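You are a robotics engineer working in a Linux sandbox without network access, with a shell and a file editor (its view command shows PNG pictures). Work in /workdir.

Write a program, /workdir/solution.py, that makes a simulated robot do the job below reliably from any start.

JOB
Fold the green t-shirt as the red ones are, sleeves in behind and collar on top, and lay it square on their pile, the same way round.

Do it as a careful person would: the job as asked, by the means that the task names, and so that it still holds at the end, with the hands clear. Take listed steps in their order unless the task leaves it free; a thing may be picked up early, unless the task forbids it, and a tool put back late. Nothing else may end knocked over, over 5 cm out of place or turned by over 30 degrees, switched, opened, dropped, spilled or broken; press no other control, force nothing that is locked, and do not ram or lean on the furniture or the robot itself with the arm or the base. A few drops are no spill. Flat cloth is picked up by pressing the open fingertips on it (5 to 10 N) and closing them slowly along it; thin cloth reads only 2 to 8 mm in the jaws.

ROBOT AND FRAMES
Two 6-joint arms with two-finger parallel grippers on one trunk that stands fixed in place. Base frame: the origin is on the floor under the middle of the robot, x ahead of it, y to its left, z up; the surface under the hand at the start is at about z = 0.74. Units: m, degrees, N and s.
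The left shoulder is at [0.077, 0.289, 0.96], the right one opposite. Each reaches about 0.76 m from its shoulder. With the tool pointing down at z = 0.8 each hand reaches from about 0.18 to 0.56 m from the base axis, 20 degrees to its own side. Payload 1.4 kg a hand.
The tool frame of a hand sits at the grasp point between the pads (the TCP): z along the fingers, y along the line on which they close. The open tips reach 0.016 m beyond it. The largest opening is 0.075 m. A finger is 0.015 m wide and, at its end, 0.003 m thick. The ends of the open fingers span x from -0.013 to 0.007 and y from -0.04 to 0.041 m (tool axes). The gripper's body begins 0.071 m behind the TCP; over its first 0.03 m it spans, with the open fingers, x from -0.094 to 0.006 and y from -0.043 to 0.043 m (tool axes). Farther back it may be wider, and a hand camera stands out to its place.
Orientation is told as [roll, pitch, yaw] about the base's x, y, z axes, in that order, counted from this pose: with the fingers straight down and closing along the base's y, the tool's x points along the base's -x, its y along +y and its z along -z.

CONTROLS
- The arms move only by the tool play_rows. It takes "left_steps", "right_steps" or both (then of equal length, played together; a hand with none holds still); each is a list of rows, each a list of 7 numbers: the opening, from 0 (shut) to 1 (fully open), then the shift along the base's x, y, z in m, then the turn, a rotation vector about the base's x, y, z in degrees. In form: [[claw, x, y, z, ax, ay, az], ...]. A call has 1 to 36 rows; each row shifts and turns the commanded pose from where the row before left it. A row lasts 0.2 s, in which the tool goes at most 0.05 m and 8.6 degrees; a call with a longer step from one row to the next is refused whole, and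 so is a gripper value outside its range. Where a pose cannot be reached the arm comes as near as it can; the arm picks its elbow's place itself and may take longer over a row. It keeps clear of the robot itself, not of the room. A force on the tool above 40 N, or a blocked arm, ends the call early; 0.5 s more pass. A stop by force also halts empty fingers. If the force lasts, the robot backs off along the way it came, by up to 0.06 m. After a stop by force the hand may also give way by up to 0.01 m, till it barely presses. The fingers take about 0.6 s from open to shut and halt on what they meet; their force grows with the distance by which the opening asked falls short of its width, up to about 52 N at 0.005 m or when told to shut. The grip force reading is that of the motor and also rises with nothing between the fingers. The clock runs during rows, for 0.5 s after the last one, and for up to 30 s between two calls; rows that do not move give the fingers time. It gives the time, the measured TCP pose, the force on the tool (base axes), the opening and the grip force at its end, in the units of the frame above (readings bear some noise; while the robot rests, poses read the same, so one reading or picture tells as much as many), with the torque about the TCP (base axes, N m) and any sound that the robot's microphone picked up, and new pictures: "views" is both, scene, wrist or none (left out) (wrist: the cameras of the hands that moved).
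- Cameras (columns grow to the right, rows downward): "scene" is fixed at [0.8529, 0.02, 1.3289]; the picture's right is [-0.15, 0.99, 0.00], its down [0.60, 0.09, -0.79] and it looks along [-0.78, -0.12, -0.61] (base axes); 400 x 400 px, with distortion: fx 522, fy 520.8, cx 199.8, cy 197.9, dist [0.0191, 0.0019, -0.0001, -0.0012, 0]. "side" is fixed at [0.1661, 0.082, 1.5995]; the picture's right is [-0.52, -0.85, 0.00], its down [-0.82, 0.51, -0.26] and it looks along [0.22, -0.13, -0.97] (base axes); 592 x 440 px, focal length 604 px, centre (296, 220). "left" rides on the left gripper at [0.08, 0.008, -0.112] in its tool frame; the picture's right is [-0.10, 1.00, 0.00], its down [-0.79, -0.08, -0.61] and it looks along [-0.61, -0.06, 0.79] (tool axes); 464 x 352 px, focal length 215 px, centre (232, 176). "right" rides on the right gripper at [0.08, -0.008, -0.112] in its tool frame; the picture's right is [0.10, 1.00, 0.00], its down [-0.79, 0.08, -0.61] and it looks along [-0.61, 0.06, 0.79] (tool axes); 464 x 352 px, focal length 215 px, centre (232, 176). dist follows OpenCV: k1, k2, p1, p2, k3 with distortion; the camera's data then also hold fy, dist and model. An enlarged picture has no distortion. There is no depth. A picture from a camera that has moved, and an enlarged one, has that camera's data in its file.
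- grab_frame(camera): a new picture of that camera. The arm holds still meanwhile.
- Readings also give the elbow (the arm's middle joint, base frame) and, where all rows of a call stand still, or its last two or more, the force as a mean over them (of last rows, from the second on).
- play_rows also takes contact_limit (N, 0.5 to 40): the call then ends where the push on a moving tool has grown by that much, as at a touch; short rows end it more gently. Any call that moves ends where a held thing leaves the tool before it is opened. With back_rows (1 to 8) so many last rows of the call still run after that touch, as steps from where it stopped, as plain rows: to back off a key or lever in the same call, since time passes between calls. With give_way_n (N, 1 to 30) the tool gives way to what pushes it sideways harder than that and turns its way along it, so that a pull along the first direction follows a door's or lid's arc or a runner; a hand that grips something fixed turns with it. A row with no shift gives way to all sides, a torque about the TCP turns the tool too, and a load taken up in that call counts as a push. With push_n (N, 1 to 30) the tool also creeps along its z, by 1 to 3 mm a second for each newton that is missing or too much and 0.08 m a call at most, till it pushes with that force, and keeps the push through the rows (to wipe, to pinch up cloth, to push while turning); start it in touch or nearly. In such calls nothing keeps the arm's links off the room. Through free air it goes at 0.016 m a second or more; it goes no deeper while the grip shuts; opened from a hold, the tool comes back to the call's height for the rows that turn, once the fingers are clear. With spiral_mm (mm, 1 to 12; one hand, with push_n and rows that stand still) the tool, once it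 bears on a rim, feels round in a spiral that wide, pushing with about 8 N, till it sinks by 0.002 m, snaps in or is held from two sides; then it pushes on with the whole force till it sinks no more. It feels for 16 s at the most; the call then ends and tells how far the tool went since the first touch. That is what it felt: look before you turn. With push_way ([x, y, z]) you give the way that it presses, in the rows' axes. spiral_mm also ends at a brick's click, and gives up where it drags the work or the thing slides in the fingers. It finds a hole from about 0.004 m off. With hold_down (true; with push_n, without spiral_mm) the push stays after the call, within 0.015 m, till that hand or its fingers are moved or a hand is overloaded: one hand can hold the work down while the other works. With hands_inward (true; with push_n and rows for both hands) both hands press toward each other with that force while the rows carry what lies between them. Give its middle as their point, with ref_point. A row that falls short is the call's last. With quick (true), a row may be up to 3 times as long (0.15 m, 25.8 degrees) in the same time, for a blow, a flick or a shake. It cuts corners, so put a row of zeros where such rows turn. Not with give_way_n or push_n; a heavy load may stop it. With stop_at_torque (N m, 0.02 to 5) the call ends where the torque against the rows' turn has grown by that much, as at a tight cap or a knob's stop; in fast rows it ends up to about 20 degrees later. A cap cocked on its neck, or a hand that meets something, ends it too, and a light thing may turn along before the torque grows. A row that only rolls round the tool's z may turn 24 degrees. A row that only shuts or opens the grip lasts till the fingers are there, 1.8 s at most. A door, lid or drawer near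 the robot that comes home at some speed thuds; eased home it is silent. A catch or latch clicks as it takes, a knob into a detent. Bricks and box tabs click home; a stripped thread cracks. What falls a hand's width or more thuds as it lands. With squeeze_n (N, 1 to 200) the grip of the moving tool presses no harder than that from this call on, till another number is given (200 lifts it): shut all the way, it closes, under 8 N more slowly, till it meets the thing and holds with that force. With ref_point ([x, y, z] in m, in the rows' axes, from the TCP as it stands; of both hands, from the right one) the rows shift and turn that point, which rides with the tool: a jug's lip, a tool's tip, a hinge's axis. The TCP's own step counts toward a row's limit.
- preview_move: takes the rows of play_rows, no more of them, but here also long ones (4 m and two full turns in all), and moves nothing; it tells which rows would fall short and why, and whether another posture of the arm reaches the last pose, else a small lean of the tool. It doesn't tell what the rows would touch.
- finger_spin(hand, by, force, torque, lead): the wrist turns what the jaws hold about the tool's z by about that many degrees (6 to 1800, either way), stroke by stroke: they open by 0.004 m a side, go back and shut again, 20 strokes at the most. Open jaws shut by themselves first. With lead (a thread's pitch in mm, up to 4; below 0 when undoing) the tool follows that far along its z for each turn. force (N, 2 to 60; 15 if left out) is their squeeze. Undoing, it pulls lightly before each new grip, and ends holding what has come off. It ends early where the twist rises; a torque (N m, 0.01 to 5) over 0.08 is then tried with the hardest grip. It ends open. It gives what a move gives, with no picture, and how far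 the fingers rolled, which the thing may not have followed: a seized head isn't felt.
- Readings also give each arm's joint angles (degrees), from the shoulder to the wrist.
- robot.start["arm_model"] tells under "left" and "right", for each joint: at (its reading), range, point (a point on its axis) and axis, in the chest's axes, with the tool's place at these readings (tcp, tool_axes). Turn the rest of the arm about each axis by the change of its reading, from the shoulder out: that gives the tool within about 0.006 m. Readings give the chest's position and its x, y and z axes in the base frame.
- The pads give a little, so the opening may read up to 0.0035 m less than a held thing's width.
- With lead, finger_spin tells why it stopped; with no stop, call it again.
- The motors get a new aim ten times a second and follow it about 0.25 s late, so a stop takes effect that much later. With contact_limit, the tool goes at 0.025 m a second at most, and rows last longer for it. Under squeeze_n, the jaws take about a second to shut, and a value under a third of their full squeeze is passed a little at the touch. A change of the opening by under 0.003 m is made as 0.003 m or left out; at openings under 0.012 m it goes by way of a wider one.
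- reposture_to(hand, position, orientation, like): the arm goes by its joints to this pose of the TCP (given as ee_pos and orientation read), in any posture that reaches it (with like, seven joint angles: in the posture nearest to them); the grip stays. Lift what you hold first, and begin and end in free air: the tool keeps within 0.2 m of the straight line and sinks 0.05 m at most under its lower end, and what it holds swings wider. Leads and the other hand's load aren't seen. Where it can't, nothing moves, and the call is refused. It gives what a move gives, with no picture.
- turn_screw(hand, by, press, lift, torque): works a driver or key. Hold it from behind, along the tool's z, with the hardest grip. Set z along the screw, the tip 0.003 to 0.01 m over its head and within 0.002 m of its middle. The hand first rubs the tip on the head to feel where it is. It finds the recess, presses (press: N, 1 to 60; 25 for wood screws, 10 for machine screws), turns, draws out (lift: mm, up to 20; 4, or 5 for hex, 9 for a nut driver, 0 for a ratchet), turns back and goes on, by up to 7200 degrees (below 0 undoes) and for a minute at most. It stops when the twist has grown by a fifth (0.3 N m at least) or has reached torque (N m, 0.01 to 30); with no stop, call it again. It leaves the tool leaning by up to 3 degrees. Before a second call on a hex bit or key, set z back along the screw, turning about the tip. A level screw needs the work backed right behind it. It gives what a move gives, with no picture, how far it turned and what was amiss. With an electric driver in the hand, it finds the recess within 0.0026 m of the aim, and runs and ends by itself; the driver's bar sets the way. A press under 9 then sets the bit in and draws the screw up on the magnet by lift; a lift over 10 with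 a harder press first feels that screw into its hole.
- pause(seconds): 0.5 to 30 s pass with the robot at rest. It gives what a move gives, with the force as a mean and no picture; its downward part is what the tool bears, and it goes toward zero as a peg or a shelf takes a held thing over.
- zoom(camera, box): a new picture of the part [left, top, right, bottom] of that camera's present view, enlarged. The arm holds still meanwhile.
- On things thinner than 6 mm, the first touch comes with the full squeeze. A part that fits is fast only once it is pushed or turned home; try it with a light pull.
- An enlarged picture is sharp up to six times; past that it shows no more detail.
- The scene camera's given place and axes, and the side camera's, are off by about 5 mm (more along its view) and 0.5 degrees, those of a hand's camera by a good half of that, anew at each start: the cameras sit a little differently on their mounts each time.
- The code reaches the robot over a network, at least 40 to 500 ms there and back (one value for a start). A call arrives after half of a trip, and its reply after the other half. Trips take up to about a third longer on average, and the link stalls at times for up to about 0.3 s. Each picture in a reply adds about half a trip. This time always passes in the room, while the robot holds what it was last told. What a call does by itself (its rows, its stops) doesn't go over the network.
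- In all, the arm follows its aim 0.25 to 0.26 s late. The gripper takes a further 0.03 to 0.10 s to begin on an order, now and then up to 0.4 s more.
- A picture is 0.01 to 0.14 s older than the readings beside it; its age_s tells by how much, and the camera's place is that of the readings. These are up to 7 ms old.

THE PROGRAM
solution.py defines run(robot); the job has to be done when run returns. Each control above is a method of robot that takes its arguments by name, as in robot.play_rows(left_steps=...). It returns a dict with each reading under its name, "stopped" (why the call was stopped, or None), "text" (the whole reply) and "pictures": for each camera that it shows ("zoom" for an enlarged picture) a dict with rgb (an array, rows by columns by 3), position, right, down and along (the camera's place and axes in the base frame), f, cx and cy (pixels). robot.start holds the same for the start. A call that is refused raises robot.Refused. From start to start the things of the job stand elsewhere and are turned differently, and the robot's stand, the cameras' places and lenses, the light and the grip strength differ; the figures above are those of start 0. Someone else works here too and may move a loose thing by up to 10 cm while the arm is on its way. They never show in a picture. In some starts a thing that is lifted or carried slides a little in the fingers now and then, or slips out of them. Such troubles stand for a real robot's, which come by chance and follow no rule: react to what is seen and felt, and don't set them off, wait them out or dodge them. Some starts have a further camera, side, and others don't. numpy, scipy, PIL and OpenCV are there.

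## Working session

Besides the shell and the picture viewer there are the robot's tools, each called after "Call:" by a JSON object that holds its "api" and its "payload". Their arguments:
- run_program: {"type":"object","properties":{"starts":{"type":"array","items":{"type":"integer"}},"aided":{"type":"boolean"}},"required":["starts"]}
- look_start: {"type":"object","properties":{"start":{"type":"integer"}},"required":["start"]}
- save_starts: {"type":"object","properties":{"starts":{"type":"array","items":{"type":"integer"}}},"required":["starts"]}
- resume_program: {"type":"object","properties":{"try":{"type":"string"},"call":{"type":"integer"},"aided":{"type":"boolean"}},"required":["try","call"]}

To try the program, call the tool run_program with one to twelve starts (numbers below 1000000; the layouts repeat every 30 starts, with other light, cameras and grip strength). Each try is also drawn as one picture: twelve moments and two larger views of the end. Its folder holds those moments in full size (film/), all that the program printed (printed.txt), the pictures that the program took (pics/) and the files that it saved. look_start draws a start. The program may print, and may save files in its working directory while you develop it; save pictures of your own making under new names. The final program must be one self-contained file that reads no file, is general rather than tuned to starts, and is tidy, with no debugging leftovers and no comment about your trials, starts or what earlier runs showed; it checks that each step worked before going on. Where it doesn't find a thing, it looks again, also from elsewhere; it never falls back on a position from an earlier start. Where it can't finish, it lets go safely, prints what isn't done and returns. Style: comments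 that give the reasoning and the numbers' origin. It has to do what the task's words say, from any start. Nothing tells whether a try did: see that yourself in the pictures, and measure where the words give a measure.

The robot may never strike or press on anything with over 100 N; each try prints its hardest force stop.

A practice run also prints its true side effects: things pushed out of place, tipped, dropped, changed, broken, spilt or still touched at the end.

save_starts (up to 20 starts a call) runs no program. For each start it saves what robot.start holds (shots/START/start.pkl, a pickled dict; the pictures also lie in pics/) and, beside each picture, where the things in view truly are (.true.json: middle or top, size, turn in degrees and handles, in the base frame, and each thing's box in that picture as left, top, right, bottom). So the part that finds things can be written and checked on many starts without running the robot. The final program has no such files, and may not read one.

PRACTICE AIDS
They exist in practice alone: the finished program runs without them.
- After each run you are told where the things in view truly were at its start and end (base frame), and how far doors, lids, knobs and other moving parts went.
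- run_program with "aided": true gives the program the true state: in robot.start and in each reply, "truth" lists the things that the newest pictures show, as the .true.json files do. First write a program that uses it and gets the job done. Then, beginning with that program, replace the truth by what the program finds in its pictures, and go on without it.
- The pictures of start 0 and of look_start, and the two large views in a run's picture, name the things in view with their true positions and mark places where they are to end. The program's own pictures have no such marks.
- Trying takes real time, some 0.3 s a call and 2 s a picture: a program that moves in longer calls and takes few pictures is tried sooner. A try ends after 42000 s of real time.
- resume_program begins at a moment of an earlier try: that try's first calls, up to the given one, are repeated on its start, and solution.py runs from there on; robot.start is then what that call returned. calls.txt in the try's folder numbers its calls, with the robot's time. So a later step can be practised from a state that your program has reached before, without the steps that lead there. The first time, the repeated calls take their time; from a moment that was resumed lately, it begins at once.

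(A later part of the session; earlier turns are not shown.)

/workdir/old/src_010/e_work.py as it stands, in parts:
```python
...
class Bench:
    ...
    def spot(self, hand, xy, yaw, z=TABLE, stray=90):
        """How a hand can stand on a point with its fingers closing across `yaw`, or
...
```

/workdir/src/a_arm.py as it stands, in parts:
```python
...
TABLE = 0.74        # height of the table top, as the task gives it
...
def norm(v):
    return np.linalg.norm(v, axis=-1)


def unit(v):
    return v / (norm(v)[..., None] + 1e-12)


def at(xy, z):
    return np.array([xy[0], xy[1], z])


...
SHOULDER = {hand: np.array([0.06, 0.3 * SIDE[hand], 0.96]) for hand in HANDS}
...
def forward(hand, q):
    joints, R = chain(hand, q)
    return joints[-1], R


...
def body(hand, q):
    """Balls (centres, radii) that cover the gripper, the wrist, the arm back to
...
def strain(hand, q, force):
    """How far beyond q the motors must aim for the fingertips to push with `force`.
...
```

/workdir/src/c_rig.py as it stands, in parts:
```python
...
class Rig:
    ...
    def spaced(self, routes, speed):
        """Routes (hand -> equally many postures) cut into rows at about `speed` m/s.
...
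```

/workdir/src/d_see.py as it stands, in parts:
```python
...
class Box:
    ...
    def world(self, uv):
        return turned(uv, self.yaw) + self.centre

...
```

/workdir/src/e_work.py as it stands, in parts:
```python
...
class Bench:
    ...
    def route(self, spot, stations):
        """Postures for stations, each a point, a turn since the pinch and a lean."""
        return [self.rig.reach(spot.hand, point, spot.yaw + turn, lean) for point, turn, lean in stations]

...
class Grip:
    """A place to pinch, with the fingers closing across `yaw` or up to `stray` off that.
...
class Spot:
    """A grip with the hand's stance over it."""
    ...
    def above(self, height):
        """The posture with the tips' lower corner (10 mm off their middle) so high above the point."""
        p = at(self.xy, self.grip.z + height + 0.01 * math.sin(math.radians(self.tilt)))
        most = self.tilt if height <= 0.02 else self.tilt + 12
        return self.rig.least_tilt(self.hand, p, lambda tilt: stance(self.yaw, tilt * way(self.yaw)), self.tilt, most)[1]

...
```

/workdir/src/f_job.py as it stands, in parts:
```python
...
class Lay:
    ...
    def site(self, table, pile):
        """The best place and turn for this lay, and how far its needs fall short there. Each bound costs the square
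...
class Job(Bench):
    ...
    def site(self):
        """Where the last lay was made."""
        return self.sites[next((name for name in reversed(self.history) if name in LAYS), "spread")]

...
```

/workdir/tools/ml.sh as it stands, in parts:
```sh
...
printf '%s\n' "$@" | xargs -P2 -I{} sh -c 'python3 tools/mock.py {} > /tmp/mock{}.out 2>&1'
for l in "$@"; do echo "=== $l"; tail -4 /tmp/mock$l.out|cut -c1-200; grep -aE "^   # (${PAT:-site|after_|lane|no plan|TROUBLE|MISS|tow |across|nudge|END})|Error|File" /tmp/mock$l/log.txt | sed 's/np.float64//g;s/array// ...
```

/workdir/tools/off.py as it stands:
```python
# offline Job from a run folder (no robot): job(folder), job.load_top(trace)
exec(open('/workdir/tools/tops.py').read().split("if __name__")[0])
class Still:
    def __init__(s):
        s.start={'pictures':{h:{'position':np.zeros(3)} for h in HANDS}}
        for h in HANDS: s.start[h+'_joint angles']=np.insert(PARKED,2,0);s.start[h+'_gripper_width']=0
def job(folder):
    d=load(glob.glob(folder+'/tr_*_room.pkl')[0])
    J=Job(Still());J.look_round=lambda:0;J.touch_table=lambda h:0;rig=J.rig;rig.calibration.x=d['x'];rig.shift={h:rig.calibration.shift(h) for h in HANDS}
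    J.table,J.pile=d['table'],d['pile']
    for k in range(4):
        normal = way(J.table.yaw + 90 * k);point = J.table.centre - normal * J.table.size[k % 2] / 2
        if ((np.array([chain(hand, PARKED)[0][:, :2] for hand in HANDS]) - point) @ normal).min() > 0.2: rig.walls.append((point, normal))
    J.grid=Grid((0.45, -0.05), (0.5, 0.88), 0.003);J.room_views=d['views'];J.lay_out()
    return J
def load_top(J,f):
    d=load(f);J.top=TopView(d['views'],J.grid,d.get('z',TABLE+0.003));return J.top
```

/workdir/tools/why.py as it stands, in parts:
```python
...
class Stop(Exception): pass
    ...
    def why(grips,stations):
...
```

View /workdir/v/a.png

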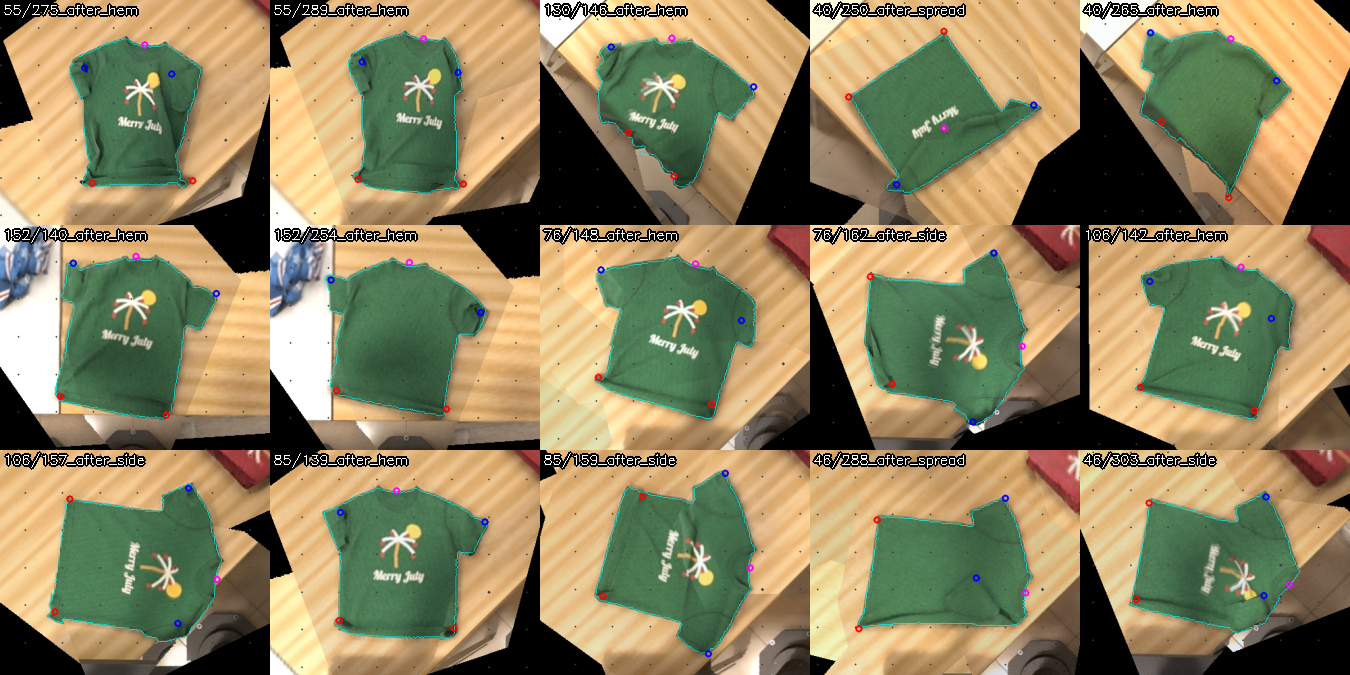

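```bash
cd /workdir && for a in 76:162 46:303 106:157 85:159 60:146 147:156; do s=${a%:*}; c=${a#*:}; echo "== $s"; awk -v c=$c '$1==c{f=1} f&&/after_over/{exit} f' runs/027_start$s/log.txt | grep -aE "lane|play_rows|  T |stretch" | sed "s/array//g;s/np.float64//g;s/'own_corners': //;s/, 'neck.*//;s/F\[[^]]*\]//g;s/\[[0-9.]*|[0-9]*\] play_rows//" | awk '/lane/{f=1} f' | cut -c1-150 | tail -n +4 | head -11; done; tail -22 runs/027_start55/log.txt | grep -av grab | cut -c1-220
```

```text
== 76
   T {[[0.585, 0.406, 0.758], [0.313, 0.347, 0.757], [0.205, 0.121, 0.699], [0.641, 0.064, 0.747]]
169  l9:[0.675 0.453 1.104]  w0.003 r9:[0.69  0.095 1.117]  w0.0034
   T {[[0.695, 0.456, 1.154], [0.653, 0.449, 0.848], [0.694, 0.129, 0.767], [0.754, 0.173, 0.987]]
   # stretch 0.36 0.352 [0.003, 0.0034]
170  l1:[0.674 0.464 1.104]  w0.003 r1:[0.692 0.083 1.102]  w0.0034
   T {[[0.696, 0.474, 1.153], [0.658, 0.463, 0.847], [0.708, 0.151, 0.756], [0.747, 0.178, 0.978]]
   # stretch 0.39 0.376 [0.003, 0.0034]
171  l1:[0.675 0.47  1.1  ]  w0.0032 r1:[0.688 0.076 1.112]  w0.0034
   T {[[0.697, 0.483, 1.148], [0.661, 0.456, 0.842], [0.701, 0.144, 0.763], [0.742, 0.178, 0.988]]
   # stretch 0.42 0.389 [0.0032, 0.0034]
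172  l14:[0.294 0.423 0.765]  w0.003 r14:[0.355 0.066 0.77 ]  w0.0032
== 46
   T {[[0.551, 0.35, 0.747], [0.31, 0.388, 0.753], [0.327, 0.046, 0.753], [0.572, 0.024, 0.741]]
310  l10:[0.678 0.448 1.105]  w0.0033 r10:[0.689 0.09  1.118]  w0.0033
   T {[[0.71, 0.462, 1.137], [0.665, 0.463, 0.861], [0.71, 0.142, 0.768], [0.758, 0.149, 1.001]]
   # stretch 0.36 0.352 [0.0033, 0.0033]
311  l1:[0.679 0.456 1.103]  w0.0033 r1:[0.69  0.081 1.102]  w0.0033
   T {[[0.709, 0.473, 1.132], [0.65, 0.474, 0.86], [0.664, 0.155, 0.755], [0.739, 0.16, 0.983]]
   # stretch 0.39 0.37 [0.0033, 0.0033]
312  l14:[0.298 0.427 0.767]  w0.0033 r14:[0.338 0.079 0.767]  w0.003
   T {[[0.334, 0.446, 0.744], [0.435, 0.442, 0.742], [0.628, 0.178, 0.741], [0.452, 0.139, 0.748]]
313  l7:[0.286 0.428 0.874]  w0.0414 r7:[0.32  0.069 0.87 ]  w0.03
   T {[[0.339, 0.444, 0.745], [0.435, 0.442, 0.742], [0.628, 0.178, 0.741], [0.454, 0.141, 0.749]]
== 106
   T {[[0.572, 0.384, 0.753], [0.283, 0.42, 0.753], [0.255, 0.09, 0.741], [0.602, 0.059, 0.749]]
164  l9:[0.669 0.455 1.101]  w0.0031 r9:[0.684 0.105 1.11 ]  w0.0028
   T {[[0.697, 0.463, 1.142], [0.657, 0.472, 0.847], [0.751, 0.161, 0.774], [0.747, 0.18, 1.002]]
   # stretch 0.36 0.352 [0.0031, 0.0028]
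165  l1:[0.668 0.466 1.101]  w0.0031 r1:[0.686 0.095 1.095]  w0.0028
   T {[[0.695, 0.474, 1.143], [0.662, 0.489, 0.847], [0.717, 0.17, 0.756], [0.742, 0.189, 0.99]]
   # stretch 0.39 0.375 [0.0031, 0.0028]
166  l1:[0.669 0.47  1.099]  w0.0032 r1:[0.683 0.087 1.105]  w0.0028
   T {[[0.695, 0.479, 1.141], [0.661, 0.477, 0.844], [0.696, 0.157, 0.764], [0.733, 0.19, 1.002]]
   # stretch 0.42 0.385 [0.0032, 0.0028]
167  l14:[0.292 0.414 0.766]  w0.0031 r14:[0.356 0.064 0.769]  w0.0024
== 85
   T {[[0.644, 0.328, 0.749], [0.381, 0.424, 0.761], [0.236, 0.141, 0.743], [0.702, 0.085, 0.745]]
166  l9:[0.685 0.447 1.104]  w0.0036 r9:[0.689 0.099 1.114]  w0.0025
   T {[[0.708, 0.426, 1.095], [0.666, 0.403, 0.831], [0.757, 0.142, 0.763], [0.768, 0.181, 0.997]]
   # stretch 0.36 0.34 [0.0036, 0.0025]
167  l1:[0.684 0.452 1.107]  w0.0036 r1:[0.69  0.094 1.096]  w0.0025
   T {[[0.705, 0.431, 1.1], [0.643, 0.401, 0.839], [0.692, 0.157, 0.745], [0.741, 0.203, 0.986]]
   # stretch 0.39 0.351 [0.0036, 0.0025]
168  l14:[0.318 0.409 0.766]  w0.0036 r14:[0.366 0.085 0.771]  w0.0022
   T {[[0.329, 0.389, 0.756], [0.481, 0.414, 0.742], [0.658, 0.169, 0.742], [0.477, 0.151, 0.748]]
169  l7:[0.296 0.406 0.871]  w0.0417 r7:[0.347 0.074 0.869]  w0.0302
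   T {[[0.327, 0.369, 0.768], [0.475, 0.412, 0.742], [0.658, 0.169, 0.742], [0.478, 0.152, 0.748]]
== 60
   T {[[0.563, 0.174, 0.753], [0.316, 0.208, 0.752], [0.331, -0.138, 0.748], [0.588, -0.168, 0.741]]
161  l9:[0.645 0.216 1.12 ]  w0.0037 r9:[ 0.65  -0.147  1.119]  w0.0037
   T {[[0.685, 0.227, 1.12], [0.65, 0.214, 0.859], [0.666, -0.107, 0.77], [0.694, -0.102, 0.98]]
   # stretch 0.36 0.355 [0.0037, 0.0037]
162  l1:[0.646 0.222 1.12 ]  w0.0037 r1:[ 0.651 -0.155  1.115]  w0.0037
   T {[[0.686, 0.231, 1.12], [0.636, 0.215, 0.858], [0.619, -0.103, 0.772], [0.692, -0.094, 0.98]]
   # stretch 0.39 0.37 [0.0037, 0.0037]
163  l1:[0.645 0.227 1.119]  w0.0037 r1:[ 0.65  -0.16   1.115]  w0.0037
   T {[[0.685, 0.234, 1.119], [0.639, 0.214, 0.857], [0.621, -0.102, 0.775], [0.685, -0.09, 0.982]]
   # stretch 0.42 0.379 [0.0037, 0.0037]
164  l13:[0.276 0.211 0.766]  w0.0037 r13:[ 0.283 -0.142  0.764]  w0.0037
== 147
   T {[[0.582, 0.128, 0.75], [0.296, 0.098, 0.749], [0.236, -0.252, 0.743], [0.699, -0.177, 0.753]]
165  l8:[0.652 0.094 1.109]  w0.0036 r8:[ 0.633 -0.279  1.134]  w0.0034
   T {[[0.694, 0.11, 1.125], [0.683, 0.082, 0.842], [0.685, -0.258, 0.772], [0.722, -0.215, 0.987]]
   # stretch 0.36 0.361 [0.0036, 0.0034]
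166  l1:[0.652 0.102 1.113]  w0.0036 r1:[ 0.633 -0.283  1.142]  w0.0034
   T {[[0.694, 0.117, 1.127], [0.678, 0.081, 0.845], [0.658, -0.253, 0.777], [0.686, -0.207, 0.986]]
   # stretch 0.39 0.372 [0.0036, 0.0034]
167  l1:[0.65  0.105 1.118]  w0.0036 r1:[ 0.634 -0.289  1.139]  w0.0034
   T {[[0.693, 0.118, 1.128], [0.67, 0.085, 0.851], [0.645, -0.246, 0.777], [0.693, -0.206, 0.991]]
   # stretch 0.42 0.38 [0.0036, 0.0034]
168  l13:[0.287 0.102 0.765]  w0.0036 r13:[ 0.278 -0.265  0.772]  w0.0034
   # hover {'left': (array([0.004, 0.006]), np.float64(0.034375566681435155)), 'right': (array([-0.   , -0.002]), np.float64(0.05458443677505387))} {'left': array([-0.002, -0.005, -0.002]), 'right': array([ 0.002, -0.002
333 [387.4|4680] play_rows l15:[0.627 0.301 0.757] F[-10.8, 1.4, 10.2] w0.0033 r15:[0.542 0.04  0.763] F[1.3, 1.9, 6.7] w0.0027
   T {'own_corners': [[0.446, 0.421, 0.749], [0.633, 0.319, 0.762], [0.556, 0.042, 0.745], [0.539, 0.227, 0.766]], 'neck': [0.406, 0.05, 0.746], 'top_z': 0.776}
   # pinched {'left': (array([0.632, 0.314, 0.746]), array([0.638, 0.312]), 68, 40.0, 0.0033), 'right': (array([0.542, 0.038, 0.744]), array([0.543, 0.039]), 19, 27.0, 0.0027)}
334 [390.7|4750] play_rows l12:[0.781 0.317 1.171] F[1.0, -1.7, 0.7] w0.0029 r12:[ 0.704 -0.011  1.229] F[9.8, 6.2, 3.6] w0.0025
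   T {'own_corners': [[0.8, 0.35, 0.897], [0.793, 0.331, 1.17], [0.722, 0.003, 1.231], [0.753, 0.072, 0.762]], 'neck': [0.689, -0.035, 0.986], 'top_z': 1.246}
   # stretch 0.34 0.338 [0.0029, 0.0025]
335 [391.6|4761] play_rows l1:[0.785 0.325 1.171] F[-13.1, -3.1, -1.4] w0.0029 r1:[ 0.703 -0.017  1.212] F[5.3, 3.6, 3.9] w0.0025
   T {'own_corners': [[0.8, 0.359, 0.902], [0.797, 0.338, 1.171], [0.72, -0.003, 1.214], [0.761, 0.12, 0.761]], 'neck': [0.694, -0.012, 0.967], 'top_z': 1.229}
   # stretch 0.37 0.352 [0.0029, 0.0025]
336 [392.8|4775] play_rows l2:[0.789 0.328 1.179] F[-6.5, -3.3, -0.5] w0.0029 r2:[ 0.694 -0.023  1.216] F[10.7, 6.5, 3.2] w0.0025
   T {'own_corners': [[0.806, 0.355, 0.906], [0.8, 0.34, 1.179], [0.712, -0.008, 1.217], [0.744, 0.118, 0.771]], 'neck': [0.688, -0.001, 0.971], 'top_z': 1.232}
   # stretch 0.4 0.363 [0.0029, 0.0025]
337 [396.9|4841] play_rows l17:[0.387 0.441 0.763] F[4.2, 0.2, 0.1] w0.0029 r17:[0.251 0.144 0.773] F[-1.5, -5.5, 2.2] w0.0025
   T {'own_corners': [[0.644, 0.365, 0.75], [0.392, 0.449, 0.753], [0.259, 0.142, 0.747], [0.65, 0.045, 0.746]], 'neck': [0.392, 0.015, 0.742], 'top_z': 0.771}
338 [398.9|4877] play_rows l7:[0.38  0.449 0.873] F[0.1, -0.4, -2.4] w0.0408 r7:[0.248 0.139 0.772] F[0.8, -0.6, 1.1] w0.0295
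   T {'own_corners': [[0.642, 0.367, 0.75], [0.358, 0.445, 0.746], [0.258, 0.128, 0.763], [0.65, 0.044, 0.745]], 'neck': [0.392, 0.014, 0.742], 'top_z': 0.769}
   # END isn't folded and on the pile
```

```bash
cd /workdir && cat > /tmp/w2.py <<'E'
exec(open('/workdir/tools/why.py').read())
J=job('/workdir/runs/027_start40');rig=J.rig;J.misses=0
hand='right';site=J.sites['spread'];high=site.world([0.25,0.11]);xy=np.array([.315,-.396])
grip=Grip(xy,17);spot=Spot(rig,hand,grip,17,0,0)
up = [at(grip.xy, grip.z + 0.08), at((grip.xy + high) / 2, TABLE + 0.3), at(high, TABLE + 0.53)]
up=[(p, 0, np.interp(p[2] - TABLE, [0.12, 0.3, 0.53], [0, 48, 92]) * unit((p - SHOULDER[hand])[:2])) for p in up]
q=spot.above(-0.002);rig.aim[hand]=q+1.1*strain(hand,q,[0,0,-7])
rows=rig.spaced({hand:J.route(spot,up)},0.27)[hand]
def jac(q):
    p,R=forward(hand,q);c=[]
    for s in np.eye(6)*0.01:
        p1,R1=forward(hand,q+s);c.append(np.r_[p1-p,Rotation.from_matrix(R1@R.T).as_rotvec()]/math.radians(.01))
    return np.array(c).T
for q in [rig.aim[hand]]+rows:
    G=np.linalg.inv(jac(q).T)[:3];c,r=body(hand,q)
    print(q.round(),forward(hand,q)[0],'N per Nm',norm(G.T).round(1),'min x of balls',(c[:12,0]-r[:12]).min().round(3))
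E
python3 /tmp/w2.py; ls runs/027_start40/film | head -20
```

```text
[-15.  32. 125.  24.  89. -34.] [ 0.314 -0.393  0.742] N per Nm [3.2 4.1 4.7 4.3 0.1 3.2] min x of balls 0.209
[-15.  24. 122.  35.  90. -34.] [ 0.319 -0.396  0.795] N per Nm [3.2 4.  4.8 4.2 0.  3.2] min x of balls 0.214
[-14.  16. 119.  43.  90. -32.] [ 0.326 -0.391  0.841] N per Nm [3.2 3.9 4.9 4.1 0.1 3.2] min x of balls 0.217
[ -9.  12. 117.  41.  90. -27.] [ 0.36  -0.367  0.87 ] N per Nm [3.2 3.9 5.  4.1 0.6 3.1] min x of balls 0.234
[ -4.   7. 115.  39.  90. -22.] [ 0.387 -0.338  0.903] N per Nm [3.2 3.9 5.  4.  1.  3. ] min x of balls 0.231
[  1.   2. 113.  38.  90. -17.] [ 0.407 -0.306  0.938] N per Nm [3.2 3.8 5.1 4.  1.4 2.9] min x of balls 0.216
[  6.  -2. 112.  36.  90. -12.] [ 0.42  -0.273  0.975] N per Nm [3.3 3.8 5.1 4.  1.9 2.7] min x of balls 0.198
[ 10.  -6. 110.  35.  90.  -8.] [ 0.425 -0.24   1.013] N per Nm [3.4 3.8 5.2 4.  2.3 2.6] min x of balls 0.178
[ 15.  -9. 108.  33.  90.  -4.] [ 0.428 -0.207  1.051] N per Nm [3.5 3.8 5.3 4.  2.6 2.3] min x of balls 0.16
[ 17.  -6. 103.  28.  90.  -1.] [ 0.458 -0.18   1.082] N per Nm [3.3 3.8 5.5 4.  2.7 1.9] min x of balls 0.172
[19. -3. 97. 23. 90.  1.] [ 0.484 -0.151  1.116] N per Nm [3.1 3.8 5.8 4.  2.8 1.4] min x of balls 0.183
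[21.  0. 92. 18. 89.  4.] [ 0.505 -0.121  1.151] N per Nm [3.  3.9 6.2 4.1 2.8 1. ] min x of balls 0.193
[24.  4. 86. 13. 89.  6.] [ 0.522 -0.09   1.188] N per Nm [2.8 4.  6.6 4.2 2.7 0.6] min x of balls 0.203
[26.  7. 80.  8. 89.  9.] [ 0.533 -0.058  1.227] N per Nm [2.7 4.1 7.1 4.3 2.7 0.3] min x of balls 0.212
[28. 11. 74.  3. 88. 12.] [ 0.538 -0.027  1.266] N per Nm [2.6 4.4 7.7 4.6 2.6 0.1] min x of balls 0.22
00_0s.png
01_24s.png
02_40s.png
03_66s.png
04_92s.png
05_119s.png
06_140s.png
07_180s.png
08_226s.png
09_282s.png
10_336s.png
11_406s.png
```

```bash
cd /workdir; wc -l src/*.py; cat tools/mk.sh; cat exp/e17.py; cat tools/ed.py
```

```text
   165 src/a_arm.py
   246 src/b_cal.py
   236 src/c_rig.py
   172 src/d_see.py
    97 src/d_shirt.py
   305 src/e_work.py
   730 src/f_job.py
  1951 total
#!/bin/bash
# usage: mk.sh exp/file.py   (dev build: src/*.py + harness + experiment)
cd /workdir; (echo "import os;os.environ['OPENBLAS_NUM_THREADS']='1'"; cat src/*.py tools/dev.py "$@") > solution.py; python3 -c "import ast;ast.parse(open('solution.py').read())"; date
def overdue(job):
    last=job.history[-1] if job.history else ''
    return time.time()-_T0>(6600 if last in ('over','strip','half') else 4800) and last not in ('pile','nudge') or time.time()-_T0>7200
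run=guarded(run)
import re
A,C,D,S,W,F=['/workdir/src/'+n+'.py' for n in ('a_arm','c_rig','d_see','d_shirt','e_work','f_job')]
def sub(f,a,b,n=1):
    s=open(f).read();assert s.count(a)>=1,(f,a);assert n!=1 or s.count(a)==1,(f,a,s.count(a));open(f,'w').write(s.replace(a,b))
def between(f,a,b,new):
    s=open(f).read();i=s.index(a);j=s.index(b,i) if b else len(s);open(f,'w').write(s[:i]+new+s[j:])
```

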